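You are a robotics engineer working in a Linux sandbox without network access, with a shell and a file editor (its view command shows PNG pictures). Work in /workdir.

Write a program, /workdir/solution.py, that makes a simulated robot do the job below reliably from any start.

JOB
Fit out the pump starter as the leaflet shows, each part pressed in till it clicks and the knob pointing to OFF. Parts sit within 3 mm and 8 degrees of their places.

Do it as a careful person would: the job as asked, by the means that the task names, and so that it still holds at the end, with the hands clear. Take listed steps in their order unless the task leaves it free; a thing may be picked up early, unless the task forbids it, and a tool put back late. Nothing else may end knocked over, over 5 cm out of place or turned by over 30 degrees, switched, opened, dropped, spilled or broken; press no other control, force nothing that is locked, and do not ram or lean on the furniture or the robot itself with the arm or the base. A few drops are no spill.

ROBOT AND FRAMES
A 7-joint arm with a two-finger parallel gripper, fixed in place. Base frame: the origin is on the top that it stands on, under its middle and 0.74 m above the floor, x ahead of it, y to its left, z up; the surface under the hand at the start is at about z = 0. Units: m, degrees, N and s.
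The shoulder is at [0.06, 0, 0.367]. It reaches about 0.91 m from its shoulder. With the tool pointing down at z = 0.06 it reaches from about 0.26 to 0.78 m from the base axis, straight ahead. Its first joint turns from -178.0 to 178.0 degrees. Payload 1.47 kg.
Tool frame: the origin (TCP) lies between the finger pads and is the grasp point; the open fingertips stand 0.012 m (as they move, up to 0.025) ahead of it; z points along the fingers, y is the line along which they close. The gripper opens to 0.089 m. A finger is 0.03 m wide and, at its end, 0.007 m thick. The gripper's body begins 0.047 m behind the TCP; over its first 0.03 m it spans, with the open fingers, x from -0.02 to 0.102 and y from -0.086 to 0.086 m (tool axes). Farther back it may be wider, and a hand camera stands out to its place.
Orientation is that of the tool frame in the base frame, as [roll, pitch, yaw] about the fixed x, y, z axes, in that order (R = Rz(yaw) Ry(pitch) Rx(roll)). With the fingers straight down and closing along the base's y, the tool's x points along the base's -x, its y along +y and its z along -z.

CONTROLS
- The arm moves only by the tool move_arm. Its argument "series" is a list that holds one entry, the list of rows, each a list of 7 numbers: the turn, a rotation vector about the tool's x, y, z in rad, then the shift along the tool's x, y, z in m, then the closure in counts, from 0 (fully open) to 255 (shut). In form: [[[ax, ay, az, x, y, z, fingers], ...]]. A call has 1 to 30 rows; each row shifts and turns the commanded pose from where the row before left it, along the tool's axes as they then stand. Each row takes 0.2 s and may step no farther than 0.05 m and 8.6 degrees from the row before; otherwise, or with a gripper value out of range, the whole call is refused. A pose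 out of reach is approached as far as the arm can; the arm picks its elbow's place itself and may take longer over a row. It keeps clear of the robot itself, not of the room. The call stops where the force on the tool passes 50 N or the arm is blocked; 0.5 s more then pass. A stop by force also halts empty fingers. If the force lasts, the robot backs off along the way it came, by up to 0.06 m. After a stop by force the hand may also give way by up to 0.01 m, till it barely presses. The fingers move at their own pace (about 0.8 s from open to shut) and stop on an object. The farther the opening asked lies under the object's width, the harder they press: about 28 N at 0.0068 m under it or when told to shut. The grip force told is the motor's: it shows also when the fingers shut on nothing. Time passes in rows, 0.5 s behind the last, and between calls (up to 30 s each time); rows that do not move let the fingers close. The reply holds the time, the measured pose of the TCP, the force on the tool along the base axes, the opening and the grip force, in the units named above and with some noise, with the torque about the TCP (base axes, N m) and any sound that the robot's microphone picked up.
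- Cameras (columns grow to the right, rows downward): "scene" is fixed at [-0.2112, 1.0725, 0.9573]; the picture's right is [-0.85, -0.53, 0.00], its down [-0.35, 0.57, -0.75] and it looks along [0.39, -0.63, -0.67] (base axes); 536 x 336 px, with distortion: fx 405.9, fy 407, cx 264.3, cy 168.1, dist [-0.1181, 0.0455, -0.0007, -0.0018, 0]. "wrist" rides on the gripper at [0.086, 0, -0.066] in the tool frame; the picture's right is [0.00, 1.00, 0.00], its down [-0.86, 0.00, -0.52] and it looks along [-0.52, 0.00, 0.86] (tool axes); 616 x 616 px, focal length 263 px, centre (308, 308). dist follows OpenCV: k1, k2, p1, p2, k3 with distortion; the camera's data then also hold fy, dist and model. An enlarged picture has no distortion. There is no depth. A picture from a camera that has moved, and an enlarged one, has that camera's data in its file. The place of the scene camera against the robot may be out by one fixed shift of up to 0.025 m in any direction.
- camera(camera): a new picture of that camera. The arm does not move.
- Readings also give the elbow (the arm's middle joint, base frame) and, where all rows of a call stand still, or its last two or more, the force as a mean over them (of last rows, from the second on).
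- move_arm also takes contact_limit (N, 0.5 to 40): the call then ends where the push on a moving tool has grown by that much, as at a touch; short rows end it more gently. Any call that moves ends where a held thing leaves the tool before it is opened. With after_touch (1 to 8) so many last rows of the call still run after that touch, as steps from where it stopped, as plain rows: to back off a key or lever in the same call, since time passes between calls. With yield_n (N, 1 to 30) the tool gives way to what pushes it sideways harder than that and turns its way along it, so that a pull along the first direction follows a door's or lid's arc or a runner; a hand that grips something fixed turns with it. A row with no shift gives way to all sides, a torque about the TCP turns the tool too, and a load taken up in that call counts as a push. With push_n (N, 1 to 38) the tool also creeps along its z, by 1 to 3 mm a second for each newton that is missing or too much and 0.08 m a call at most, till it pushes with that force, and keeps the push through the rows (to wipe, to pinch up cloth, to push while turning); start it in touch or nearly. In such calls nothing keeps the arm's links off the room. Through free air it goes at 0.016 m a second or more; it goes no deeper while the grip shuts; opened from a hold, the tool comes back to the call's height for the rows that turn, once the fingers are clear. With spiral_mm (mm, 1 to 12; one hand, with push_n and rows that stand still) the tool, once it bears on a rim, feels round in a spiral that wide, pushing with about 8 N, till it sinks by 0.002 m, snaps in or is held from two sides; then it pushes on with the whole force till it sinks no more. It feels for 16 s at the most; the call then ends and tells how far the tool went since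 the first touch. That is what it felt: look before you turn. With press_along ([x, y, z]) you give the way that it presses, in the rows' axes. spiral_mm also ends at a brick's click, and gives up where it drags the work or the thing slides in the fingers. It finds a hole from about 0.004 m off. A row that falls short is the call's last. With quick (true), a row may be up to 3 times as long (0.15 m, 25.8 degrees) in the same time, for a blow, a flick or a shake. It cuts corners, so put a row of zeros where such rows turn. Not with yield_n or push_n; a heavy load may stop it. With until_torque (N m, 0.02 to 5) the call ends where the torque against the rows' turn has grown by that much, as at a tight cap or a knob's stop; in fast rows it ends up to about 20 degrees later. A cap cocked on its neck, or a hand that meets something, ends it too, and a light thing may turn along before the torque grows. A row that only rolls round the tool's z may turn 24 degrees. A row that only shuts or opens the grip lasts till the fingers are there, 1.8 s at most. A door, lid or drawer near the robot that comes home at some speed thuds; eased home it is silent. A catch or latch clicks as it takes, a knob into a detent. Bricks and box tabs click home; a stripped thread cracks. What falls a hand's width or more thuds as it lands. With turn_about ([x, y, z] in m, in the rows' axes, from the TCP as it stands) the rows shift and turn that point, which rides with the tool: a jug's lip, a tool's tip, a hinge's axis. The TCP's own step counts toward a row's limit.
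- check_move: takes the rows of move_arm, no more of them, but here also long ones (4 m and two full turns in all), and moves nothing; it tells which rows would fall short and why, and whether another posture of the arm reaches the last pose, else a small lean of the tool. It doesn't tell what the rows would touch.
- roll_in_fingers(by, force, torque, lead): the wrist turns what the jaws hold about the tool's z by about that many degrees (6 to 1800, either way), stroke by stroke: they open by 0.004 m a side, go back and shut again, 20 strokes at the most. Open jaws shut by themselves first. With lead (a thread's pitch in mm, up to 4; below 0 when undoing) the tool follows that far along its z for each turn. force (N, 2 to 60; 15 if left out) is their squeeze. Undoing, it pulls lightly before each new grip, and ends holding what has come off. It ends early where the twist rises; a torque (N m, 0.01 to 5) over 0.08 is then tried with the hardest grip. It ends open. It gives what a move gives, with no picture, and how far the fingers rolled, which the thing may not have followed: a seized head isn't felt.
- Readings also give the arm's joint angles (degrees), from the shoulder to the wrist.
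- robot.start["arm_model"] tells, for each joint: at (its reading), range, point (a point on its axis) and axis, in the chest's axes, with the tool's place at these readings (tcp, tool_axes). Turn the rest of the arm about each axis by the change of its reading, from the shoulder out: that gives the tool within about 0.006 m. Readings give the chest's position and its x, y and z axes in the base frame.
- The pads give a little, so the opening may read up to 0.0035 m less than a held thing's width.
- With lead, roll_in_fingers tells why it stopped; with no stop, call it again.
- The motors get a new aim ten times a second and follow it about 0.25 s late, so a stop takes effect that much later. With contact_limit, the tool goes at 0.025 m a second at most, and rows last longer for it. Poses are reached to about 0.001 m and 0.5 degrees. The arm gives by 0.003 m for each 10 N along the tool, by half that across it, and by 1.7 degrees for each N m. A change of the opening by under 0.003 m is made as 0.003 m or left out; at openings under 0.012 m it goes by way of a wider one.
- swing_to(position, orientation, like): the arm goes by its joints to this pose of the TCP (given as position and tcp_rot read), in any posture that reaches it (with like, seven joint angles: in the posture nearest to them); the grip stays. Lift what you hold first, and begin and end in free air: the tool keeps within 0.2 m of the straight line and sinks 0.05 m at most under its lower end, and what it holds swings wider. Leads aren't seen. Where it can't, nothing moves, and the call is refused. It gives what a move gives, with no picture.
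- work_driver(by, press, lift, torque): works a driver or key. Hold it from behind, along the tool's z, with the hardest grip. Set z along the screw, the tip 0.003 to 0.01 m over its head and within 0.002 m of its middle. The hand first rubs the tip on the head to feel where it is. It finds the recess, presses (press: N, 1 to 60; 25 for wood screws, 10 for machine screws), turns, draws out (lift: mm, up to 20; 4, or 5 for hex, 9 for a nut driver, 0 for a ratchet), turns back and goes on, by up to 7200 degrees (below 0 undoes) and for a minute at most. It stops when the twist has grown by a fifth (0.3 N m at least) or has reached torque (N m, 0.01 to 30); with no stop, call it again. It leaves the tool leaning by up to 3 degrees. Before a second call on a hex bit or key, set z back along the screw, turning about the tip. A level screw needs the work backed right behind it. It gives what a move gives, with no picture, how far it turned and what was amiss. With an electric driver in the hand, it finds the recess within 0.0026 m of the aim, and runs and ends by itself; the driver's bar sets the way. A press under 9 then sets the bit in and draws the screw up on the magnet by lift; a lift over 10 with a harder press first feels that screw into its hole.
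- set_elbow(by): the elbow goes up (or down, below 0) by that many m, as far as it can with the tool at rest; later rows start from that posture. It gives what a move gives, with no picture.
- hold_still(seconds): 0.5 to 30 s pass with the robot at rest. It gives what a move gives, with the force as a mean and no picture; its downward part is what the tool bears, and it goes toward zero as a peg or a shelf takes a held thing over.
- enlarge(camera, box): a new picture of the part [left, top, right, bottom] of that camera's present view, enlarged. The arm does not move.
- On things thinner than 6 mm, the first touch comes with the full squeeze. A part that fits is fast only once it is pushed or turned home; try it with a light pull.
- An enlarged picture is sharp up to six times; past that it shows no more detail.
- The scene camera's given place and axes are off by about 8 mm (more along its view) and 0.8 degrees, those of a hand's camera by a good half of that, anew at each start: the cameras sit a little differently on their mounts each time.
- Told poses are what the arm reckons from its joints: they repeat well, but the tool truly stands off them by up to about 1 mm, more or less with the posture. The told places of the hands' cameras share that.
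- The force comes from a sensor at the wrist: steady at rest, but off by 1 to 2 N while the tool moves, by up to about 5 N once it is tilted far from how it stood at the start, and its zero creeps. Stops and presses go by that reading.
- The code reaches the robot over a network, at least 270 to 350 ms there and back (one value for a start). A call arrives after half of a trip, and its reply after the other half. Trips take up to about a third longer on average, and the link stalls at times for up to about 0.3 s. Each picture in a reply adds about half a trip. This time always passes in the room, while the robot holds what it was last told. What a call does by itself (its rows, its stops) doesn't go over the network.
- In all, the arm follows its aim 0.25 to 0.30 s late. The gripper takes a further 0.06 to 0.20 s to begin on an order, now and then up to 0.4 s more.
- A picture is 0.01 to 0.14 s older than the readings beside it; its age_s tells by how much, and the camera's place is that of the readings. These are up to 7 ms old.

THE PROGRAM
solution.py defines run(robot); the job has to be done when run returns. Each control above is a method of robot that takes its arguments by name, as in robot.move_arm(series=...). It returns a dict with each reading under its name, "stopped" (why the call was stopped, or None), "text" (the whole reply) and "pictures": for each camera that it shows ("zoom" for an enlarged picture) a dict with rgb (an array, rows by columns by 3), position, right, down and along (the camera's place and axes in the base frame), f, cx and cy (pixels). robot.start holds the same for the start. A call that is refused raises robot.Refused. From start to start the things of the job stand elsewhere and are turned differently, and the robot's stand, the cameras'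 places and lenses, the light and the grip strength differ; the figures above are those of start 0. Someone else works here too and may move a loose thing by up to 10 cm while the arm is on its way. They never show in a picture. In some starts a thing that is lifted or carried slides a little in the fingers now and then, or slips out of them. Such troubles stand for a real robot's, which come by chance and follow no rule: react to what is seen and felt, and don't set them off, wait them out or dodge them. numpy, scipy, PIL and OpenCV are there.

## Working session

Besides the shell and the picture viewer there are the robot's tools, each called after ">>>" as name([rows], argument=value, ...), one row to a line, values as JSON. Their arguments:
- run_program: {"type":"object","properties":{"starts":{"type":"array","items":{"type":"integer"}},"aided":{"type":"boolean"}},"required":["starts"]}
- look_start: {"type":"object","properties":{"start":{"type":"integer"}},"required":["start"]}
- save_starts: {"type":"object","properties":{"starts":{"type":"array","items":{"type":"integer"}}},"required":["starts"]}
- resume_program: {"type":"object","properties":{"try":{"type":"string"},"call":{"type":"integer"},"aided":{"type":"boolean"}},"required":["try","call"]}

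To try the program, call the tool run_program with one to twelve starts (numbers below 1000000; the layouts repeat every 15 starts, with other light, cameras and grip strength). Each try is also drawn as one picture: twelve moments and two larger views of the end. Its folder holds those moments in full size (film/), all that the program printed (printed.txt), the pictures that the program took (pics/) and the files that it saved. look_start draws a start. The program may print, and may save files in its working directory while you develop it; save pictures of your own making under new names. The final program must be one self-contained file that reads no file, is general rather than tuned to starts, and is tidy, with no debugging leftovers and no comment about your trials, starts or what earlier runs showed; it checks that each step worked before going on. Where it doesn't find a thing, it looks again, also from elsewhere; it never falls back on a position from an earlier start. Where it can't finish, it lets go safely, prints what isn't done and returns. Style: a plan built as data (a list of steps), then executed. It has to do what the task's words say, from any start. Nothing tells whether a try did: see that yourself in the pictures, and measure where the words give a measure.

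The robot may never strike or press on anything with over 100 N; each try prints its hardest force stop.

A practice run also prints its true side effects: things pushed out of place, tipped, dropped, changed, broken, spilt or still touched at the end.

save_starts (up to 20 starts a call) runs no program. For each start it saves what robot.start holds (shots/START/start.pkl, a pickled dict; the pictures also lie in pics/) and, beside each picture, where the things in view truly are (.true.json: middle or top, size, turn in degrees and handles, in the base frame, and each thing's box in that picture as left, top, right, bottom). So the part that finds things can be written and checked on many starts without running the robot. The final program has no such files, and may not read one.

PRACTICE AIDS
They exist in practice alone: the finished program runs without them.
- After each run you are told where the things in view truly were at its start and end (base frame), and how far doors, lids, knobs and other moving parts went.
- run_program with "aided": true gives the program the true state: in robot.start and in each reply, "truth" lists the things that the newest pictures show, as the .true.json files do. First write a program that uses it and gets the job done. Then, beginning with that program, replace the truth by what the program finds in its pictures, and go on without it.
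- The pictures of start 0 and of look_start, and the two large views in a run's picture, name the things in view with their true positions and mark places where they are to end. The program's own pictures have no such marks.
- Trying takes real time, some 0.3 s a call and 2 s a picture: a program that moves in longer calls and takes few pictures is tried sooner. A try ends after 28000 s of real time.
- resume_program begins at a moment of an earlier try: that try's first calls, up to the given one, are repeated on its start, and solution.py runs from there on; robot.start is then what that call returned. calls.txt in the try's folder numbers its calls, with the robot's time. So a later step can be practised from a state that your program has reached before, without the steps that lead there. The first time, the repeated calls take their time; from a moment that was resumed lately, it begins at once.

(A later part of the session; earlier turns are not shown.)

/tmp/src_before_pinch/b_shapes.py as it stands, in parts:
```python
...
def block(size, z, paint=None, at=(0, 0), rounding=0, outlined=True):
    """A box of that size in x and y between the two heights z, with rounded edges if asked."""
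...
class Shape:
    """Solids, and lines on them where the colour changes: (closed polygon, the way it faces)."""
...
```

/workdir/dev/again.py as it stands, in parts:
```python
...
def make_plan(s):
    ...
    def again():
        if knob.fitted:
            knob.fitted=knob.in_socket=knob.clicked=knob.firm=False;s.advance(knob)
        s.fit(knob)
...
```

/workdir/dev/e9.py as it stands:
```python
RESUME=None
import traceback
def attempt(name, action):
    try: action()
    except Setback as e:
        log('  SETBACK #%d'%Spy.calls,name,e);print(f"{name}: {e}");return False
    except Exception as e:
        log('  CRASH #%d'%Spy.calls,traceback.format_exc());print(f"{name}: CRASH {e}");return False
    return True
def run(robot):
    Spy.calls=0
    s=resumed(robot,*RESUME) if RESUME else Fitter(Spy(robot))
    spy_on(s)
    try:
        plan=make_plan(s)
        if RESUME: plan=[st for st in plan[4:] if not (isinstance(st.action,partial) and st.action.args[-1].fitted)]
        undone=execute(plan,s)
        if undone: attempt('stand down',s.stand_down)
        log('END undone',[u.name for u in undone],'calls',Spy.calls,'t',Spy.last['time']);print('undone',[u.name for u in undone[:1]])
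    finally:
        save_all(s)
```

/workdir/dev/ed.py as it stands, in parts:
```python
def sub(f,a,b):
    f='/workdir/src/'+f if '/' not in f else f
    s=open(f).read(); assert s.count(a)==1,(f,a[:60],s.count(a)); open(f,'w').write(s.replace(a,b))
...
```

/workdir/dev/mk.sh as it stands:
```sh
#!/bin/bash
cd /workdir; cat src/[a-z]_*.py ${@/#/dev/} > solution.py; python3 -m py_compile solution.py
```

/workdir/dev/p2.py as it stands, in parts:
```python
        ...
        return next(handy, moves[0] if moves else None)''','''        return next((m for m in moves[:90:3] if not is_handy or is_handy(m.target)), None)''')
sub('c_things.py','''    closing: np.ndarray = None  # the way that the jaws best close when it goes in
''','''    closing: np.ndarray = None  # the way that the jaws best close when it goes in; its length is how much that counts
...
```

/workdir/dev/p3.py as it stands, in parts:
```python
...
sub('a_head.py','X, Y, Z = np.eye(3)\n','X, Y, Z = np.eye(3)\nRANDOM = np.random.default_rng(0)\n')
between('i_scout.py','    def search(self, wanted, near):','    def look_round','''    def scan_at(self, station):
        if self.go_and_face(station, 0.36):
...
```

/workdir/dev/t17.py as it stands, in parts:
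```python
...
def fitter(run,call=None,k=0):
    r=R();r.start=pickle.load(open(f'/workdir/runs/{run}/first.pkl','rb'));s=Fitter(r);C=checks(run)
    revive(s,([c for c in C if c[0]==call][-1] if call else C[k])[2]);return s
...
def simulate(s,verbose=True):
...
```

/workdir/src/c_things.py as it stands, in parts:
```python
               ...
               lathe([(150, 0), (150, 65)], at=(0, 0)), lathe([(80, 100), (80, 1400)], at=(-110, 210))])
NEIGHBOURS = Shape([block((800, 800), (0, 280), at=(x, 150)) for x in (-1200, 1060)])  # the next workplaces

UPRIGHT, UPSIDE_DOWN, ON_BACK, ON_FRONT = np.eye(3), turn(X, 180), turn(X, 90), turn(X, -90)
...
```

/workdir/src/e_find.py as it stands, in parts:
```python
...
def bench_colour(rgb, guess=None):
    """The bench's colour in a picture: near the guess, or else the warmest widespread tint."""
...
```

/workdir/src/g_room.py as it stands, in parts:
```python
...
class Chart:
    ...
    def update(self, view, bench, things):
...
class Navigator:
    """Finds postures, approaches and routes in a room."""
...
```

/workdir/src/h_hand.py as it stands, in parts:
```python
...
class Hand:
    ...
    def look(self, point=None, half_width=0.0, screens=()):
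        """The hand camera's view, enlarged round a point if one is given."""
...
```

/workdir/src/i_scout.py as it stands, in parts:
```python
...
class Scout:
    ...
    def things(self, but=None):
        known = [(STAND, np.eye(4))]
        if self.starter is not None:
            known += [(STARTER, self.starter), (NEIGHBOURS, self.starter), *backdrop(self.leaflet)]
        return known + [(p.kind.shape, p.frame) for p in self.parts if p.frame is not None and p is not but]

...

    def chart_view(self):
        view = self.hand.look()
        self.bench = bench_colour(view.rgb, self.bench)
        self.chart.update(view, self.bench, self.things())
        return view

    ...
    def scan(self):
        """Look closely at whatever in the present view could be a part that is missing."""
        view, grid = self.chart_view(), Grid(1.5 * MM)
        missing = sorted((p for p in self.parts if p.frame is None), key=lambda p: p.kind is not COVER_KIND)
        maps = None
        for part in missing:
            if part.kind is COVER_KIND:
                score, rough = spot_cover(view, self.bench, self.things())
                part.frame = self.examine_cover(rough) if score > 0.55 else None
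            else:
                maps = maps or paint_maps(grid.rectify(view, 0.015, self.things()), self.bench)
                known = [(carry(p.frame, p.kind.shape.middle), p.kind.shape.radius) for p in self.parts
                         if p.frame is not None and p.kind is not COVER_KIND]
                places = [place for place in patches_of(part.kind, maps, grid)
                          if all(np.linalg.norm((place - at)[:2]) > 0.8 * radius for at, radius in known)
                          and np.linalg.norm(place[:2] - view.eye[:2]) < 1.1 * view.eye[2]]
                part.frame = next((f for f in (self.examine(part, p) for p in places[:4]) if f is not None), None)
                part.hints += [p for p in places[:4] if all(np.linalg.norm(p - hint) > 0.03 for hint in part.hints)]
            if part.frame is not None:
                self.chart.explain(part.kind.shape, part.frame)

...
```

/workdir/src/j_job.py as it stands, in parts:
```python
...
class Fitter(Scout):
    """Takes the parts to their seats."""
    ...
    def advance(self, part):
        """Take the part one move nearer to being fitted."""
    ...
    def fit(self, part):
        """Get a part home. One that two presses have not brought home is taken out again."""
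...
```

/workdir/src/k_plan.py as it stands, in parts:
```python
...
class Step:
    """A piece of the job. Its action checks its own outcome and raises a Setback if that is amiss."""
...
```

View /tmp/a.png

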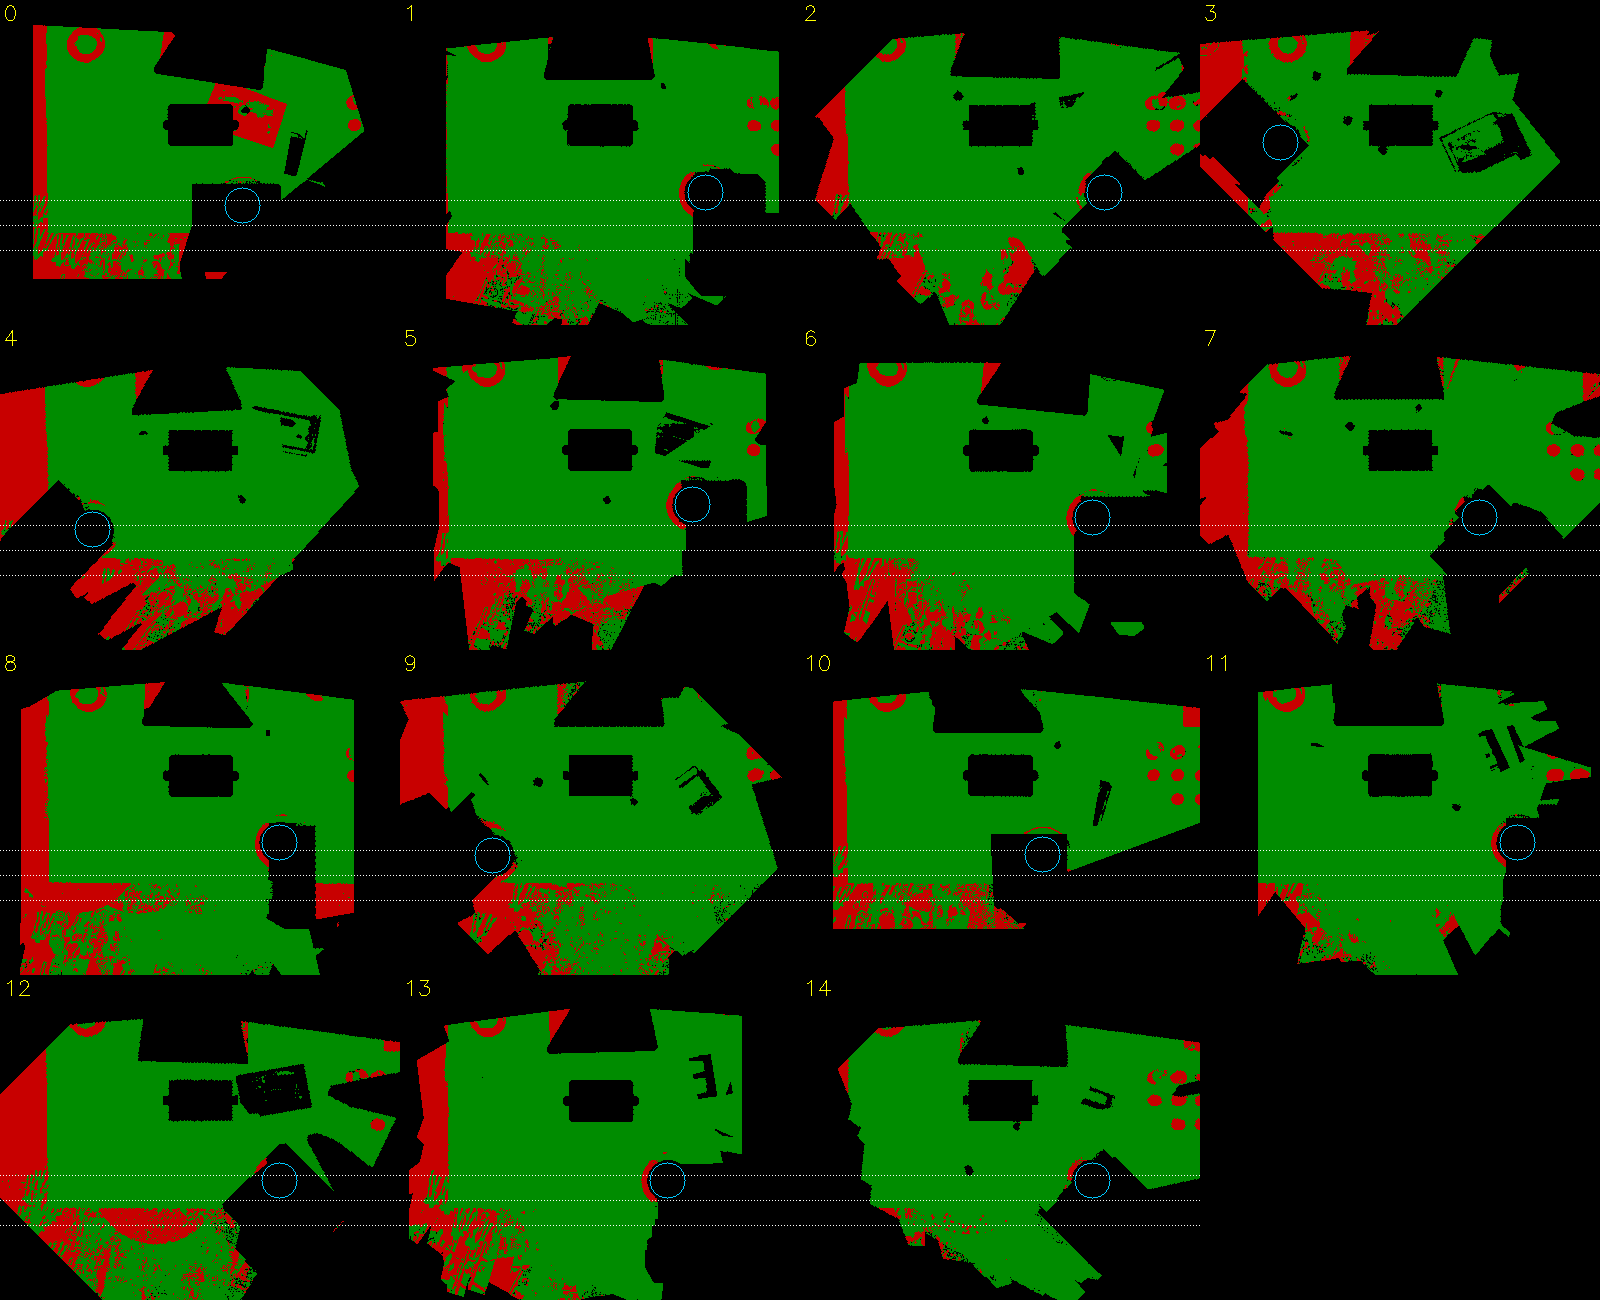

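```bash
cd /workdir/dev; cat > /tmp/x.py <<'E'
from ed import *
sub('c_things.py','''NEIGHBOURS = Shape([block((800, 800), (0, 280), at=(x, 150)) for x in (-1200, 1060)])  # the next workplaces
''','''WORKPLACE = np.array([(-0.6, -0.42), (0.66, 0.45)])  # corners of the stretch of bench round the starter
NEIGHBOURS = Shape([block((800, 800), (0, 280), at=(x, 150)) for x in (-1200, 1060)])  # what may stand beyond it
''')
sub('i_scout.py','''    def chart_view(self):
        view = self.hand.look()
        self.bench = bench_colour(view.rgb, self.bench)
        self.chart.update(view, self.bench, self.things())
''','''    def in_workplace(self, points):
        local = (points[..., :2] - self.starter[:2, 3]) @ self.starter[:2, :2]
        return ((local > WORKPLACE[0]) & (local < WORKPLACE[1])).all(-1)

    def chart_view(self):
        view = self.hand.look()
        self.bench = bench_colour(view.rgb, self.bench)
        self.chart.update(view, self.bench, self.things())
        self.chart.bare &= self.in_workplace(self.chart.grid.xy)
''')
sub('i_scout.py','''                          and np.linalg.norm(place[:2] - view.eye[:2]) < 1.1 * view.eye[2]]''','''                          and np.linalg.norm(place[:2] - view.eye[:2]) < 1.1 * view.eye[2] and self.in_workplace(place)]''')
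E
PYTHONPATH=.:$PYTHONPATH python3 /tmp/x.py
cat > light.py <<'E'
_press=Fitter.press
def press(self,part,home,rim):
    global FULL_FORCE
    FULL_FORCE=12 if part.kind.spins and self.held is not None else 46
    try: return _press(self,part,home,rim)
    finally: FULL_FORCE=46
Fitter.press=press
E
sed -i 's/knob.firm=False;s.advance(knob)/knob.firm=False;s.advance(knob)\n        if knob.frame is not None and not knob.in_socket: s.advance(knob)/' again.py; cat again.py
cat > /tmp/y.py <<'E'
from t17 import *
seen={10: '021_start25', 5: '021_start35', 6: '021_start36', 0: '021_start45', 4: '021_start49', 7: '021_start52', 1: '024_start1', 3: '024_start3', 8: '024_start8', 2: '028_start62', 9: '028_start69', 11: '030_start71', 12: '030_start72', 13: '030_start73', 14: '030_start74'}
_r=Navigator.route;ST=[]
def route(self,a,b,balls):
    t=time.time();r=_r(self,a,b,balls);ST.append((time.time()-t,len(r),sum(np.abs(np.diff(np.vstack([a,r]),axis=0)).max(1))/max(np.abs(a-b).max(),.3)));return r
Navigator.route=route
for n in sorted(seen):
    s=fitter(seen[n]);ST.clear();print(n,simulate(s),'routes max',np.max(ST,0),'mean',np.mean(ST,0),flush=True)
E
OMP_NUM_THREADS=1 PYTHONPATH=.:$PYTHONPATH timeout 560 python3 /tmp/y.py
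```

```text
LIFT_FORCE=38
_mp=make_plan
def make_plan(s):
    plan=_mp(s);knob=s.parts[-1]
    def again():
        if knob.fitted:
            knob.fitted=knob.in_socket=knob.clicked=knob.firm=False;s.advance(knob)
        if knob.frame is not None and not knob.in_socket: s.advance(knob)
        s.fit(knob)
    return plan[:4]+plan[-4:-1]+[Step('again',again,4)]*6+plan[-1:]
0 t,S-0w36 | a,t,S-0w28 | t,S0w22 | t,S12w26 | S-25w51 | S0w51 | a,t,S25w30,P-15 | a,t,S-12w14,P-15 | a,t,S-12w14 | a,S12w15 | S12w26(c4.0),P-15 routes max [0.3  3.   2.63] mean [0.08 2.04 1.19]
1 t,S0w36 | a,t,S0w28 | t,S0w22 | ak12,t,S12w26 | S25w51 | a,S0w51 | a,t,S-0w30 | t,S-0w14 | t,S0w14 | S0w15 | a,S0w26 routes max [0.22 3.   1.55] mean [0.08 2.13 1.15]
2 t,S0w36 | t,S-0w28 | a,t,S0w22 | t,S0w26 | S-25w51 | S25w51 | a,t,S-0w30 | t,S12w14 | a,t,S-0w14 | S25w15 | S12w26 routes max [0.21 3.   1.64] mean [0.08 2.26 1.18]
3 a,t(c4.0),S0w36 | a,t,S-0w28 | t,S-0w22 | t,S12w26 | S25w51 | a(c5.6),S-0w51 | t,S-0w30 | a,t,S12w14 | t,S0w14 | S-12w15 | S0w26 routes max [0.49 3.   1.76] mean [0.08 2.05 1.16]
4 t,S12w36 | t,S0w28 | t,S-0w22 | t,S-0w26 | S25w51 | a,S-25w51 | t,S0w30 | t,S-0w14 | t,S-0w14 | S25w15 | S-0w26 routes max [0.29 4.   2.01] mean [0.09 2.11 1.16]
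5 t,S0w36 | a,t,S-0w28 | t,S0w22 | t,S12w26 | S-25w51 | S0w51 | t,S-0w30 | t,S-0w14 | a,t,S-0w14 | S25w15 | S-12w26,P-15 routes max [0.23 3.   1.94] mean [0.08 2.2  1.17]
6 a,t,S-0w36 | t,S-0w28 | a,t,S0w22 | t,S12w26 | S-0w14 | S0w51 | a,t,S-0w30 | t,S-0w14 | a,t,S-0w14 | S25w15 | S-0w26 routes max [2.24 3.   2.26] mean [0.12 2.23 1.18]
7 t,S-0w36 | a,t,S-0w28 | t,S0w22 | ak12,t,S12w26 | S-25w51 | a,S0w51 | t,S-12w30 | a,t,S-12w14 | t,S0w14 | S12w15 | S12w26,P-15 routes max [0.23 3.   1.41] mean [0.08 2.16 1.12]
8 t,S0w36 | t,S-0w28 | t,S-0w22 | t,S12w26 | S25w51 | S-0w51 | t,S12w30 | a,t,S-0w14 | a,t,S-0w14 | S0w15 | a,S-25w26[16s] routes max [0.27 3.   1.92] mean [0.1  2.24 1.19]
9 a,t,S0w36 | t,S0w28 | t,S-0w22 | t,S12w26 | S25w51 | S-25w51 | t,S0w30 | a,t,S12w14 | a,t,S-0w14 | S12w15 | S-12w26 routes max [0.26 3.   3.44] mean [0.09 2.05 1.24]
10 t,S-0w36 | a,t,S0w28 | t,S0w22 | t,S12w26 | S25w51(c7.3) | S-0w51 | t,S-25w14,P-15 | t,S-12w14,P-15 | ak15,t,S-12w14 | a,S12w15 | S-25w26,P-15 routes max [5.06 3.   1.64] mean [0.29 2.07 1.14]
11 t,S0w36 | t,S0w28 | a,t,S0w22 | ak24,t,S0w26 | S25w51 | a,S0w51 | t,S-0w30 | t,S12w14 | t,S0w14 | S0w15 | S-12w26 routes max [0.33 3.   1.71] mean [0.08 2.24 1.14]
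12 t,S0w36 | a,t,S-0w28 | t,S0w22 | t,S0w26 | S25w51 | S-0w51 | t,S-0w30 | t,S0w14 | t,S0w14 | S12w15 | S25w26 routes max [0.26 3.   1.62] mean [0.1  2.26 1.19]
13 t,S-0w36 | t,S-0w28 | a,t,S-0w22 | t(c4.3),S0w26 | S25w51 | S-0w51 | t,S-0w30 | t,S0w14 | a,t,S0w14 | S-0w15 | S38w26(c4.1) routes max [0.3  3.   1.52] mean [0.1  2.15 1.15]
14 t,S-0w36 | a,t,S-0w28 | a,t,S-0w22 | t,S12w26 | S38w51 | S0w51 | t,S0w30 | t,S-0w14 | t,S-0w14 | S25w15 | a,S0w26 routes max [0.89 3.   1.85] mean [0.11 2.12 1.18]
```

```bash
cd /workdir/dev; cat > again.py <<'E'
LIFT_FORCE=38
_mp=make_plan
def make_plan(s):
    plan=_mp(s);knob=s.parts[-1];kept=[]
    def keep(): kept.append(s.last_views)
    def again():
        s.last_views=kept[0]
        if knob.fitted:
            knob.fitted=knob.in_socket=knob.clicked=knob.firm=False;s.advance(knob)
        s.fit(knob)
    return plan[:4]+plan[-4:-2]+[Step('keep',keep)]+[Step('again',again,4)]*6+plan[-1:]
E
./mk.sh trace.py e9.py again.py light.py
```

```text
(no output)
```

>>> run_program(starts=[72,73,62,76])

```text
start 72: the program ran to its end; ended at 1139 s after 761 calls; force stops 0; side effects: none; picture: runs/032_start72/film.png
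truly, at the start (base frame, m): black start capacitor middle [0.614, 0.176, 0.018], turned -1.0 degrees; silver run capacitor middle [0.602, -0.003, 0.014], turned 111.0 degrees; orange plug-in relay middle [0.615, 0.316, 0.011], turned -133.0 degrees; green overload trip middle [0.71, 0.143, 0.013], turned 167.0 degrees; cartridge fuse middle [0.551, 0.14, 0.007], turned -102.0 degrees; cartridge fuse middle [0.697, 0.247, 0.007], turned -119.0 degrees; red link plug middle [0.354, 0.352, 0.007], turned 23.0 degrees; yellow link plug middle [0.571, 0.285, 0.007], turned -146.0 degrees; blue link plug middle [0.629, 0.091, 0.007], turned -130.0 degrees; clear starter cover middle [0.285, -0.229, 0.04], turned -125.0 degrees; black pointer knob middle [0.243, 0.073, 0.008], turned -162.0 degrees
truly, at the end (base frame, m): black start capacitor middle [0.614, 0.176, 0.018], turned -1.0 degrees; silver run capacitor middle [0.602, -0.003, 0.014], turned 111.0 degrees; orange plug-in relay middle [0.615, 0.316, 0.011], turned -133.0 degrees; green overload trip middle [0.71, 0.143, 0.013], turned 167.0 degrees; cartridge fuse middle [0.551, 0.14, 0.007], turned -102.0 degrees; cartridge fuse middle [0.697, 0.247, 0.007], turned -119.0 degrees; red link plug middle [0.354, 0.352, 0.007], turned 23.0 degrees; yellow link plug middle [0.571, 0.285, 0.007], turned -146.0 degrees; blue link plug middle [0.629, 0.091, 0.007], turned -130.0 degrees; clear starter cover middle [0.453, 0.0, 0.054], turned -135.0 degrees; black pointer knob middle [0.367, -0.043, 0.085], turned -135.0 degrees; pump starter leaflet middle [0.645, -0.166, 0.133], turned -136.0 degrees
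undone []

start 73: the program ran to its end; ended at 1092 s after 723 calls; force stops 0; side effects: none; picture: runs/032_start73/film.png
truly, at the start (base frame, m): black start capacitor middle [0.604, -0.313, 0.018], turned -32.0 degrees; silver run capacitor middle [0.541, -0.399, 0.014], turned -156.0 degrees; orange plug-in relay middle [0.64, -0.476, 0.011], turned 146.0 degrees; green overload trip middle [0.449, -0.358, 0.013], turned -144.0 degrees; cartridge fuse middle [0.525, -0.297, 0.007], turned -90.0 degrees; cartridge fuse middle [0.401, -0.2, 0.007], turned 33.0 degrees; red link plug middle [0.722, -0.406, 0.007], turned 50.0 degrees; yellow link plug middle [0.642, -0.116, 0.007], turned -1.0 degrees; blue link plug middle [0.303, -0.136, 0.007], turned 68.0 degrees; clear starter cover middle [-0.037, -0.399, 0.04], turned -171.0 degrees; black pointer knob middle [0.232, -0.44, 0.008], turned -98.0 degrees; pump starter leaflet middle [0.268, -0.621, 0.133], turned -179.0 degrees
truly, at the end (base frame, m): black start capacitor middle [0.604, -0.313, 0.018], turned -32.0 degrees; silver run capacitor middle [0.541, -0.399, 0.014], turned -156.0 degrees; orange plug-in relay middle [0.64, -0.476, 0.011], turned 146.0 degrees; green overload trip middle [0.449, -0.358, 0.013], turned -144.0 degrees; cartridge fuse middle [0.525, -0.297, 0.007], turned -90.0 degrees; cartridge fuse middle [0.401, -0.2, 0.007], turned 33.0 degrees; red link plug middle [0.722, -0.406, 0.007], turned 50.0 degrees; yellow link plug middle [0.642, -0.116, 0.007], turned -1.0 degrees; blue link plug middle [0.303, -0.136, 0.007], turned 68.0 degrees; clear starter cover middle [0.27, -0.32, 0.054], turned -180.0 degrees; black pointer knob middle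 [0.179, -0.291, 0.085], turned -180.0 degrees; pump starter leaflet middle [0.268, -0.621, 0.133], turned -179.0 degrees
lay the knob ready: it is not where it was
undone []

start 62: the program ran to its end; ended at 1111 s after 739 calls; force stops 0; side effects: none; picture: runs/032_start62/film.png
truly, at the start (base frame, m): black start capacitor middle [0.679, 0.447, 0.018], turned 29.0 degrees; silver run capacitor middle [0.389, 0.3, 0.014], turned 100.0 degrees; orange plug-in relay middle [0.694, 0.266, 0.011], turned 156.0 degrees; green overload trip middle [0.571, 0.316, 0.013], turned -140.0 degrees; cartridge fuse middle [0.387, 0.17, 0.007], turned -75.0 degrees; cartridge fuse middle [0.741, 0.379, 0.007], turned 54.0 degrees; red link plug middle [0.685, 0.142, 0.007], turned -170.0 degrees; yellow link plug middle [0.838, 0.15, 0.007], turned -29.0 degrees; blue link plug middle [0.492, 0.253, 0.007], turned -176.0 degrees; clear starter cover middle [0.329, -0.105, 0.04], turned -123.0 degrees; black pointer knob middle [0.307, 0.175, 0.008], turned -145.0 degrees
truly, at the end (base frame, m): black start capacitor middle [0.679, 0.447, 0.018], turned 29.0 degrees; silver run capacitor middle [0.389, 0.3, 0.014], turned 100.0 degrees; orange plug-in relay middle [0.694, 0.266, 0.011], turned 156.0 degrees; green overload trip middle [0.571, 0.316, 0.013], turned -140.0 degrees; cartridge fuse middle [0.387, 0.17, 0.007], turned -75.0 degrees; cartridge fuse middle [0.741, 0.379, 0.007], turned 54.0 degrees; red link plug middle [0.685, 0.142, 0.007], turned -170.0 degrees; yellow link plug middle [0.838, 0.15, 0.007], turned -29.0 degrees; blue link plug middle [0.492, 0.253, 0.007], turned -176.0 degrees; clear starter cover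 middle [0.488, 0.106, 0.054], turned -135.0 degrees; black pointer knob middle [0.403, 0.063, 0.085], turned -134.0 degrees; pump starter leaflet middle [0.679, -0.124, 0.133], turned -136.0 degrees
undone []

start 76: the program ran to its end; ended at 927 s after 640 calls; force stops 0; side effects: none; picture: runs/032_start76/film.png
truly, at the start (base frame, m): black start capacitor middle [0.644, -0.294, 0.018], turned -42.0 degrees; silver run capacitor middle [0.56, -0.233, 0.014], turned 1.0 degrees; orange plug-in relay middle [0.617, -0.033, 0.011], turned -76.0 degrees; green overload trip middle [0.707, -0.462, 0.013], turned -69.0 degrees; cartridge fuse middle [0.599, -0.14, 0.007], turned 47.0 degrees; cartridge fuse middle [0.763, -0.236, 0.007], turned 88.0 degrees; red link plug middle [0.463, -0.151, 0.007], turned -24.0 degrees; yellow link plug middle [0.643, -0.216, 0.007], turned -38.0 degrees; blue link plug middle [0.582, -0.39, 0.007], turned 131.0 degrees; clear starter cover middle [0.126, -0.333, 0.04], turned 160.0 degrees; black pointer knob middle [0.309, -0.166, 0.008], turned 66.0 degrees
truly, at the end (base frame, m): black start capacitor middle [0.644, -0.294, 0.018], turned -42.0 degrees; silver run capacitor middle [0.56, -0.233, 0.014], turned 1.0 degrees; orange plug-in relay middle [0.617, -0.033, 0.011], turned -76.0 degrees; green overload trip middle [0.707, -0.462, 0.013], turned -69.0 degrees; cartridge fuse middle [0.599, -0.14, 0.007], turned 47.0 degrees; cartridge fuse middle [0.763, -0.236, 0.007], turned 88.0 degrees; red link plug middle [0.463, -0.151, 0.007], turned -24.0 degrees; yellow link plug middle [0.643, -0.216, 0.007], turned -38.0 degrees; blue link plug middle [0.582, -0.39, 0.007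], turned 131.0 degrees; clear starter cover middle [0.42, -0.27, 0.054], turned 180.0 degrees; black pointer knob middle [0.329, -0.241, 0.085], turned -178.0 degrees; pump starter leaflet middle [0.42, -0.559, 0.133], turned 180.0 degrees
again: the fingers did not close on it
undone []
```

```bash
cd /workdir/runs; for f in 032*/trace.txt; do echo ${f%/*}; awk '/^==/{p=$2} p=="knob" && /CLICK/{n=split($0,a," ->"); m=split(a[1],b," "); printf "  %s %s %s | ",b[m-2],b[m-1],b[m]; c=1; next} c && /inspect/{print $NF; c=0} /SETBACK|CRASH|limit at|TUMBLED/{print}' $f | cut -c1-160; done
```

```text
032_start62
  -0.0:25 -0.0:26 -0.9:25* | -0.10]
  0.1:26 -0.0:26 -0.7:28* | -0.25]
  -0.1:24 -0.1:26 -0.8:26* | 1.03]
  TUMBLED #469 a0.91 s1.00 share0.84 up [0.02 0.02 1.  ] at [0.4  0.06 0.08] 7s
  0.1:23 -0.0:25 -0.8:25* | 0.50]
  0.3:24 0.2:26 -0.9:26* | 0.22]
  -0.0:23 -0.1:25 -0.8:26* | 1.05]
032_start72
  0.4:30 0.4:29 -0.6:30* | 0.39]
  0.6:28 0.3:29 -0.5:29* | 0.55]
  0.6:25 0.4:27 -0.6:28* | 0.20]
  0.4:27 0.4:30 -0.6:30* | 0.52]
  0.3:28 0.4:28 -0.6:28* | 0.64]
  0.3:25 0.2:27 -0.5:28* | 0.04]
032_start73
  SETBACK #74 lay the knob ready it is not where it was
  0.7:27 0.6:29 0.0:28* | 0.20]
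  0.7:27 0.6:30 -0.2:30* | -0.03]
  0.7:27 0.6:30 -0.2:30* | 0.74]
  0.8:27 0.7:29 -0.2:30* | 0.69]
  0.6:26 0.6:28 -0.1:28* | 1.02]
  0.7:28 0.6:30 -0.2:30* | 0.23]
032_start76
  SETBACK #152 again the fingers did not close on it
  0.8:18 0.7:20 -0.3:21* | 0.06]
  0.6:18 0.6:20 -0.4:20* | 0.30]
  0.4:20 0.4:19 -0.3:19* | -0.02]
  0.5:17 0.4:20 -0.3:19* | 0.16]
  0.4:18 0.4:18 -0.2:19* | 0.94]
  0.8:15 0.7:17 -0.4:17* | 1.68]
```

```bash
cd /workdir/runs; grep -B6 -A8 "did not close" 032_start76/trace.txt | cut -c1-200; echo; grep -B12 -A3 TUMBLED 032_start62/trace.txt | cut -c1-200; cd ../dev; cat e9.py an.py; ./mk.sh trace.py e9.py
```

```text
 move #123 bench -24>-24 w31 skew0 c2.4 from [ 0.31 -0.17] to [ 0.37 -0.1 ]
  confirm #130 a1.00 s1.00 [-0.05 -0.10 -0.11 0.03 0.02 -11.89]
  first #134 a0.98 s0.74 a0 0.98 w30.8 [0.45 0.01 -0.04 0.19 0.11 0.53]
  hold #137 a1.00 s0.74 a0 1.00 w30.8 same
 move #142 SEAT 0>0 w26 skew0 c0.6 from [ 0.37 -0.1 ] to [ 0.33 -0.24]
  confirm #147 a0.99 s1.00 [-0.14 0.01 -0.24 -0.00 -0.13 6.02]
  SETBACK #152 again the fingers did not close on it
  LOSE knob #157 [ 0.37 -0.1   0.  ]
 move #160 SEAT 0>0 w26 skew0 c0.7 from [ 0.46 -0.04] to [ 0.33 -0.24]
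  confirm #164 a0.99 s1.00 [-0.15 0.03 -0.25 0.09 -0.08 -0.01]
  first #168 a0.97 s0.74 a0 0.97 w25.9 [0.11 -0.05 0.48 -0.06 0.14 0.32]
   #173 POSTURE [ -42.    2.    0.  152.   -0.   26. -131.] [-25.2, 1.9, -16.1, 151.7, 0.7, 26.5, -131.9]
  hold #174 a0.98 s0.74 a0 0.98 w25.9 same
  hold #177 a0.97 s0.74 a0 0.97 w25.9 same
  starter #178 a0.69 s0.63 [-0.01 -0.32 -0.20 0.01 -0.01 0.03]

  inspect #422 a0.94 s0.74 [0.26 -0.54 8.18 0.97 0.87 -0.05]
  hold #424 a0.97 s0.75 a0 0.97 w26.1 same
  starter #425 a0.75 s0.65 [0.17 -0.81 -0.65 0.05 0.02 0.01]
  press #426 from [0.10 -0.10 10.96 0.13 -0.07 -0.08]
     8.8:1 8.2:7 -> none [0.60 -0.60 8.06 0.06 -0.00 -0.08] F [ 0.1 -0.5  0.6]
   #430 t651 move_arm the tool went since the first touch: [-0.0002, -0.0009, -0.0001] / stopped in row 5: it sank and bears again, or is held from two sides; the commanded pose is now the measured on
  press #431 from [0.70 -1.40 -0.04 0.27 0.21 0.42]
     -0.0:0 -0.1:2 -0.1:5 -0.1:7 -0.2:10 -0.2:9 -0.2:11 -> none [1.00 -1.30 -0.14 0.34 0.00 0.42] F [-0.4 -0.1  0.4]
  inspect #440 a0.93 s0.72 [0.33 -1.04 0.67 0.91 0.54 -6.08]
  inspect #443 a0.99 s1.00 [0.78 -1.35 -0.20 0.85 0.95 -6.29]
  LOSE knob #446 [0.4  0.06 0.08]
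  CHANGE #469 [ 91.57 -29.65  83.5 ]
  TUMBLED #469 a0.91 s1.00 share0.84 up [0.02 0.02 1.  ] at [0.4  0.06 0.08] 7s
 move #469 SEAT -1>0 w26 skew0 c0.2 from [0.4  0.06] to [0.4  0.06]
  confirm #474 a0.99 s1.00 [0.16 -0.17 -0.46 0.62 0.05 0.20]
  first #478 a0.96 s0.74 a0 0.96 w26.1 [-0.79 -0.42 -0.33 -0.19 0.17 -2.21]
RESUME=None
import traceback
def attempt(name, action):
    try: action()
    except Setback as e:
        log('  SETBACK #%d'%Spy.calls,name,e);print(f"{name}: {e}");return False
    except Exception as e:
        log('  CRASH #%d'%Spy.calls,traceback.format_exc());print(f"{name}: CRASH {e}");return False
    return True
def run(robot):
    Spy.calls=0
    s=resumed(robot,*RESUME) if RESUME else Fitter(Spy(robot))
    spy_on(s)
    try:
        plan=make_plan(s)
        if RESUME: plan=[st for st in plan[4:] if not (isinstance(st.action,partial) and st.action.args[-1].fitted)]
        undone=execute(plan,s)
        if undone: attempt('stand down',s.stand_down)
        log('END undone',[u.name for u in undone],'calls',Spy.calls,'t',Spy.last['time']);print('undone',[u.name for u in undone[:1]])
    finally:
        save_all(s)
import sys,re,glob
# anomalies in traces
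for pat in sys.argv[1:]:
  for d in sorted(glob.glob(f'/workdir/runs/{pat}*')):
    try: L=open(d+'/trace.txt').read().split('\n')
    except FileNotFoundError: continue
    print('#####',d.split('/')[-1]);part=''
    for i,l in enumerate(L):
        if l.startswith('=='): part=l[3:].split(' call')[0][:9];continue
        show=any(k in l for k in ('SETBACK','CRASH','Error','LOSE','MAKE ROOM','CHANGE','TUMBLED','TILTED','DROP','MISSING','REFUSED','END','-> none')) or (l.startswith('   #') and 'POSTURE' not in l)
        m=re.match(r'  (hold|first|confirm|inspect|starter) #\d+ a([\d.]+)',l)
        if m and (float(m[2])<(0.62 if m[1]=='starter' else 0.72) or (m[1]=='hold' and 'same' not in l and max(abs(float(x)) for x in l.split('[')[1].strip(']').split())>6)): show=True
        if l.startswith(' move') and (float(re.search(r' c([\d.]+)',l)[1])>4.5): show=True
        if 'stops so far' in l and 'stopped' not in l: show=False
        if show:
            l=l.replace('the held thing left the tool; the commanded pose is now the measured one','LEFT TOOL').strip()
            if '-> none' in l: w=l.split(' -> ');l=' '.join(w[0].split()[-4:])+' -> none'
            print('  ',part,'|',l[:170])
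```

>>> run_program(starts=[90,91,92,93,94,95,96,97])

```text
start 90: the program ran to its end; ended at 1565 s after 1035 calls; force stops 0; side effects: none; picture: runs/033_start90/film.png
truly, at the start (base frame, m): black start capacitor middle [0.414, 0.443, 0.018], turned -111.0 degrees; silver run capacitor middle [0.419, 0.186, 0.014], turned 164.0 degrees; orange plug-in relay middle [0.18, 0.513, 0.011], turned -44.0 degrees; green overload trip middle [0.333, 0.397, 0.013], turned 174.0 degrees; cartridge fuse middle [0.191, 0.274, 0.007], turned 46.0 degrees; cartridge fuse middle [0.261, 0.551, 0.007], turned 90.0 degrees; red link plug middle [0.173, 0.188, 0.007], turned 10.0 degrees; yellow link plug middle [0.369, 0.314, 0.007], turned 57.0 degrees; blue link plug middle [0.581, 0.457, 0.007], turned -101.0 degrees; clear starter cover middle [0.243, -0.089, 0.04], turned -104.0 degrees; black pointer knob middle [0.378, -0.003, 0.008], turned 13.0 degrees; pump starter leaflet middle [0.596, 0.12, 0.133], turned -99.0 degrees
truly, at the end (base frame, m): black start capacitor middle [0.356, 0.254, 0.04], turned 104.0 degrees; silver run capacitor middle [0.356, 0.198, 0.037], turned 80.0 degrees; orange plug-in relay middle [0.357, 0.145, 0.034], turned -90.0 degrees; green overload trip middle [0.356, 0.089, 0.033], turned -91.0 degrees; cartridge fuse middle [0.289, 0.228, 0.023], turned 90.0 degrees; cartridge fuse middle [0.29, 0.264, 0.023], turned 90.0 degrees; red link plug middle [0.289, 0.187, 0.026], turned 89.0 degrees; yellow link plug middle [0.289, 0.153, 0.026], turned -90.0 degrees; blue link plug middle [0.289, 0.119, 0.026], turned 90.0 degrees; clear starter cover middle [0.32, 0.17, 0.054], turned -90.0 degrees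; black pointer knob middle [0.291, 0.079, 0.085], turned -90.0 degrees; pump starter leaflet middle [0.596, 0.12, 0.133], turned -99.0 degrees
fit the yellow link plug: the fingers met something
undone []

start 91: the program ran to its end; ended at 1400 s after 921 calls; force stops 0; side effects: none; picture: runs/033_start91/film.png
truly, at the start (base frame, m): black start capacitor middle [0.644, -0.294, 0.018], turned -42.0 degrees; silver run capacitor middle [0.56, -0.233, 0.014], turned 1.0 degrees; orange plug-in relay middle [0.617, -0.033, 0.011], turned -76.0 degrees; green overload trip middle [0.707, -0.462, 0.013], turned -69.0 degrees; cartridge fuse middle [0.599, -0.14, 0.007], turned 47.0 degrees; cartridge fuse middle [0.763, -0.236, 0.007], turned 88.0 degrees; red link plug middle [0.463, -0.151, 0.007], turned -24.0 degrees; yellow link plug middle [0.643, -0.216, 0.007], turned -38.0 degrees; blue link plug middle [0.582, -0.39, 0.007], turned 131.0 degrees; clear starter cover middle [0.126, -0.333, 0.04], turned 160.0 degrees; black pointer knob middle [0.309, -0.166, 0.008], turned 66.0 degrees; pump starter leaflet middle [0.42, -0.559, 0.133], turned 180.0 degrees
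truly, at the end (base frame, m): black start capacitor middle [0.504, -0.306, 0.04], turned 29.0 degrees; silver run capacitor middle [0.448, -0.306, 0.037], turned 21.0 degrees; orange plug-in relay middle [0.395, -0.306, 0.034], turned 0.0 degrees; green overload trip middle [0.339, -0.306, 0.033], turned -180.0 degrees; cartridge fuse middle [0.514, -0.239, 0.023], turned 0.0 degrees; cartridge fuse middle [0.478, -0.239, 0.023], turned 0.0 degrees; red link plug middle [0.437, -0.239, 0.026], turned 179.0 degrees; yellow link plug middle [0.403, -0.239, 0.026], turned 180.0 degrees; blue link plug middle [0.369, -0.239, 0.026], turned 0.0 degrees; clear starter cover middle [0.42, -0.27, 0.054], turned 180.0 degrees; black pointer knob middle [0.329, -0.241, 0.085], turned -179.0 degrees; pump starter leaflet middle [0.42, -0.559, 0.133], turned 180.0 degrees
undone []

start 92: the program ran to its end; ended at 1488 s after 946 calls; force stops 0; side effects: none; picture: runs/033_start92/film.png
truly, at the start (base frame, m): black start capacitor middle [0.679, 0.447, 0.018], turned 29.0 degrees; silver run capacitor middle [0.389, 0.3, 0.014], turned 100.0 degrees; orange plug-in relay middle [0.694, 0.266, 0.011], turned 156.0 degrees; green overload trip middle [0.571, 0.316, 0.013], turned -140.0 degrees; cartridge fuse middle [0.387, 0.17, 0.007], turned -75.0 degrees; cartridge fuse middle [0.741, 0.379, 0.007], turned 54.0 degrees; red link plug middle [0.685, 0.142, 0.007], turned -170.0 degrees; yellow link plug middle [0.838, 0.149, 0.007], turned -29.0 degrees; blue link plug middle [0.493, 0.253, 0.007], turned -176.0 degrees; clear starter cover middle [0.329, -0.105, 0.04], turned -123.0 degrees; black pointer knob middle [0.307, 0.175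, 0.008], turned -145.0 degrees
truly, at the end (base frame, m): black start capacitor middle [0.572, 0.14, 0.04], turned 135.0 degrees; silver run capacitor middle [0.533, 0.1, 0.037], turned 80.0 degrees; orange plug-in relay middle [0.496, 0.063, 0.034], turned -135.0 degrees; green overload trip middle [0.456, 0.023, 0.033], turned -135.0 degrees; cartridge fuse middle [0.533, 0.194, 0.023], turned -135.0 degrees; cartridge fuse middle [0.507, 0.169, 0.023], turned 45.0 degrees; red link plug middle [0.478, 0.14, 0.026], turned 45.0 degrees; yellow link plug middle [0.454, 0.116, 0.026], turned -135.0 degrees; blue link plug middle [0.43, 0.092, 0.026], turned 45.0 degrees; clear starter cover middle [0.488, 0.106, 0.054], turned -135.0 degrees; black pointer knob middle [0.403, 0.063, 0.085], turned -135.0 degrees; pump starter leaflet middle [0.679, -0.125, 0.133], turned -136.0 degrees
fit the relay: it has slipped out of the fingers
fit the cover: the arm stopped on its way (the held thing left the tool; the commanded pose is now the measured one)
undone []

start 93: the program ran to its end; ended at 223 s after 128 calls; force stops 1, the hardest at 90 N; side effects: none; picture: runs/033_start93/film.png
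truly, at the start (base frame, m): black start capacitor middle [0.014, -0.194, 0.018], turned 55.0 degrees; silver run capacitor middle [0.154, -0.193, 0.014], turned -104.0 degrees; orange plug-in relay middle [0.32, -0.141, 0.011], turned 136.0 degrees; green overload trip middle [0.495, -0.229, 0.013], turned -148.0 degrees; cartridge fuse middle [0.223, -0.371, 0.007], turned -69.0 degrees; cartridge fuse middle [0.168, 0.091, 0.007], turned 74.0 degrees; red link plug middle [0.276, -0.309, 0.007], turned 6.0 degrees; yellow link plug middle [0.257, -0.128, 0.007], turned 114.0 degrees; blue link plug middle [0.293, 0.083, 0.007], turned -48.0 degrees; clear starter cover middle [0.553, -0.542, 0.04], turned -19.0 degrees; black pointer knob middle [0.582, -0.308, 0.008], turned 148.0 degrees; pump starter leaflet middle [0.608, -0.081, 0.133], turned -47.0 degrees
truly, at the end (base frame, m): black start capacitor middle [0.014, -0.194, 0.018], turned 55.0 degrees; silver run capacitor middle [0.154, -0.193, 0.014], turned -104.0 degrees; orange plug-in relay middle [0.32, -0.141, 0.011], turned 136.0 degrees; green overload trip middle [0.495, -0.229, 0.013], turned -148.0 degrees; cartridge fuse middle [0.223, -0.371, 0.007], turned -69.0 degrees; cartridge fuse middle [0.168, 0.091, 0.007], turned 74.0 degrees; red link plug middle [0.276, -0.309, 0.007], turned 6.0 degrees; yellow link plug middle [0.257, -0.128, 0.007], turned 114.0 degrees; blue link plug middle [0.293, 0.083, 0.007], turned -48.0 degrees; clear starter cover middle [0.553, -0.542, 0.04], turned -19.0 degrees; black pointer knob middle [0.582, -0.308, 0.008], turned 148.0 degrees; pump starter leaflet middle [0.608, -0.081, 0.133], turned -47.0 degrees
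find the starter: the arm stopped on its way (the force on the tool passed its limit at 90 N (the readings are from after the stop); the commanded pose is now the measured one)
find the starter: the starter is not to be seen
find the starter: the starter is not to be seen
undone ['find the starter']

start 94: the program ran to its end; ended at 1460 s after 970 calls; force stops 0; side effects: none; picture: runs/033_start94/film.png
truly, at the start (base frame, m): black start capacitor middle [0.283, 0.085, 0.018], turned 101.0 degrees; silver run capacitor middle [0.386, -0.011, 0.014], turned 174.0 degrees; orange plug-in relay middle [0.366, 0.34, 0.011], turned -128.0 degrees; cartridge fuse middle [0.486, -0.218, 0.007], turned -96.0 degrees; cartridge fuse middle [0.204, -0.018, 0.007], turned -28.0 degrees; red link plug middle [0.413, 0.124, 0.007], turned 143.0 degrees; yellow link plug middle [0.391, 0.181, 0.007], turned 124.0 degrees; blue link plug middle [0.23, 0.138, 0.007], turned -81.0 degrees; clear starter cover middle [0.806, -0.252, 0.04], turned -55.0 degrees; black pointer knob middle [0.509, -0.328, 0.008], turned 175.0 degrees
truly, at the end (base frame, m): black start capacitor middle [0.496, 0.007, 0.04], turned 120.0 degrees; silver run capacitor middle [0.536, -0.032, 0.037], turned -45.0 degrees; orange plug-in relay middle [0.573, -0.07, 0.034], turned -45.0 degrees; green overload trip middle [0.613, -0.109, 0.033], turned -45.0 degrees; cartridge fuse middle [0.442, -0.033, 0.023], turned 135.0 degrees; cartridge fuse middle [0.467, -0.058, 0.023], turned -45.0 degrees; red link plug middle [0.496, -0.087, 0.026], turned 136.0 degrees; yellow link plug middle [0.52, -0.112, 0.026], turned 135.0 degrees; blue link plug middle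 [0.545, -0.136, 0.026], turned 135.0 degrees; clear starter cover middle [0.53, -0.078, 0.054], turned -45.0 degrees; black pointer knob middle [0.574, -0.163, 0.085], turned -45.0 degrees; pump starter leaflet middle [0.675, 0.139, 0.133], turned -42.0 degrees
fit the overload trip: the arm stopped on its way (the held thing left the tool; the commanded pose is now the measured one)
fit the blue link plug: the arm stopped on its way (the held thing left the tool; the commanded pose is now the measured one)
undone []

start 95: the program ran to its end; ended at 1316 s after 877 calls; force stops 0; side effects: none; picture: runs/033_start95/film.png
truly, at the start (base frame, m): black start capacitor middle [0.661, -0.128, 0.018], turned 93.0 degrees; silver run capacitor middle [0.343, -0.317, 0.014], turned 88.0 degrees; orange plug-in relay middle [0.723, 0.001, 0.011], turned -162.0 degrees; green overload trip middle [0.59, -0.361, 0.013], turned -4.0 degrees; cartridge fuse middle [0.475, 0.022, 0.007], turned -169.0 degrees; cartridge fuse middle [0.522, -0.369, 0.007], turned -43.0 degrees; red link plug middle [0.635, -0.293, 0.007], turned -180.0 degrees; yellow link plug middle [0.833, -0.103, 0.007], turned -14.0 degrees; blue link plug middle [0.704, -0.233, 0.007], turned 72.0 degrees; clear starter cover middle [0.055, -0.266, 0.04], turned 162.0 degrees; black pointer knob middle [0.348, -0.024, 0.008], turned -100.0 degrees
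truly, at the end (base frame, m): black start capacitor middle [0.454, -0.256, 0.04], turned -150.0 degrees; silver run capacitor middle [0.398, -0.256, 0.037], turned 5.0 degrees; orange plug-in relay middle [0.345, -0.256, 0.034], turned 180.0 degrees; green overload trip middle [0.289, -0.256, 0.033], turned -180.0 degrees; cartridge fuse middle [0.464, -0.19, 0.023], turned -180.0 degrees; cartridge fuse middle [0.428, -0.189, 0.023], turned 0.0 degrees; red link plug middle [0.387, -0.189, 0.026], turned -1.0 degrees; yellow link plug middle [0.353, -0.189, 0.026], turned 179.0 degrees; blue link plug middle [0.319, -0.189, 0.026], turned 0.0 degrees; clear starter cover middle [0.37, -0.22, 0.054], turned 180.0 degrees; black pointer knob middle [0.279, -0.191, 0.085], turned -180.0 degrees; pump starter leaflet middle [0.329, -0.523, 0.133], turned 179.0 degrees
undone []

start 96: the program ran to its end; ended at 1773 s after 1207 calls; force stops 0; side effects: none; picture: runs/033_start96/film.png
truly, at the start (base frame, m): black start capacitor middle [0.468, -0.172, 0.018], turned 103.0 degrees; silver run capacitor middle [0.491, 0.017, 0.014], turned -149.0 degrees; orange plug-in relay middle [0.691, -0.35, 0.011], turned 57.0 degrees; green overload trip middle [0.498, -0.071, 0.013], turned 42.0 degrees; cartridge fuse middle [0.675, -0.111, 0.007], turned 146.0 degrees; cartridge fuse middle [0.259, -0.369, 0.007], turned 119.0 degrees; red link plug middle [0.797, -0.196, 0.007], turned 156.0 degrees; yellow link plug middle [0.608, -0.172, 0.007], turned -64.0 degrees; blue link plug middle [0.315, -0.175, 0.007], turned 170.0 degrees; clear starter cover middle [0.034, -0.262, 0.04], turned 171.0 degrees; black pointer knob middle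 [0.429, -0.387, 0.008], turned 162.0 degrees
truly, at the end (base frame, m): black start capacitor middle [0.454, -0.306, 0.04], turned 81.0 degrees; silver run capacitor middle [0.398, -0.306, 0.037], turned -15.0 degrees; orange plug-in relay middle [0.345, -0.306, 0.035], turned 180.0 degrees; green overload trip middle [0.289, -0.306, 0.033], turned 180.0 degrees; cartridge fuse middle [0.428, -0.24, 0.023], turned 180.0 degrees; cartridge fuse middle [0.464, -0.238, 0.023], turned 180.0 degrees; red link plug middle [0.387, -0.239, 0.026], turned 179.0 degrees; yellow link plug middle [0.353, -0.239, 0.026], turned 179.0 degrees; blue link plug middle [0.319, -0.239, 0.026], turned 180.0 degrees; clear starter cover middle [0.37, -0.27, 0.054], turned -180.0 degrees; black pointer knob middle [0.279, -0.241, 0.085], turned -178.0 degrees; pump starter leaflet middle [0.238, -0.536, 0.133], turned 175.0 degrees
fit the relay: the arm stopped on its way (the held thing left the tool; the commanded pose is now the measured one)
fit the overload trip: it is not where it was
fit the blue link plug: it does not find its socket
fit the red link plug: the arm stopped on its way (the held thing left the tool; the commanded pose is now the measured one)
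undone []

start 97: the program ran to its end; ended at 1528 s after 978 calls; force stops 0; side effects: none; picture: runs/033_start97/film.png
truly, at the start (base frame, m): black start capacitor middle [0.598, 0.279, 0.018], turned -89.0 degrees; silver run capacitor middle [0.517, 0.21, 0.014], turned 10.0 degrees; orange plug-in relay middle [0.453, 0.297, 0.011], turned 99.0 degrees; green overload trip middle [0.736, 0.354, 0.013], turned 38.0 degrees; cartridge fuse middle [0.756, 0.204, 0.007], turned -102.0 degrees; cartridge fuse middle [0.785, 0.305, 0.007], turned 123.0 degrees; red link plug middle [0.624, 0.108, 0.007], turned -92.0 degrees; yellow link plug middle [0.566, 0.007, 0.007], turned 165.0 degrees; blue link plug middle [0.433, 0.201, 0.007], turned -36.0 degrees; clear starter cover middle [0.227, -0.234, 0.04], turned -135.0 degrees; black pointer knob middle [0.484, -0.128, 0.008], turned 13.0 degrees
truly, at the end (base frame, m): black start capacitor middle [0.502, 0.069, 0.04], turned 136.0 degrees; silver run capacitor middle [0.462, 0.03, 0.038], turned 61.0 degrees; orange plug-in relay middle [0.425, -0.008, 0.034], turned 45.0 degrees; green overload trip middle [0.385, -0.047, 0.033], turned -135.0 degrees; cartridge fuse middle [0.461, 0.124, 0.023], turned 45.0 degrees; cartridge fuse middle [0.437, 0.098, 0.023], turned 45.0 degrees; red link plug middle [0.407, 0.069, 0.026], turned -134.0 degrees; yellow link plug middle [0.383, 0.045, 0.026], turned -134.0 degrees; blue link plug middle [0.359, 0.021, 0.026], turned -135.0 degrees; clear starter cover middle [0.417, 0.035, 0.054], turned -135.0 degrees; black pointer knob middle [0.332, -0.008, 0.085], turned -135.0 degrees; pump starter leaflet middle [0.66,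 -0.155, 0.133], turned -135.0 degrees
undone []
```

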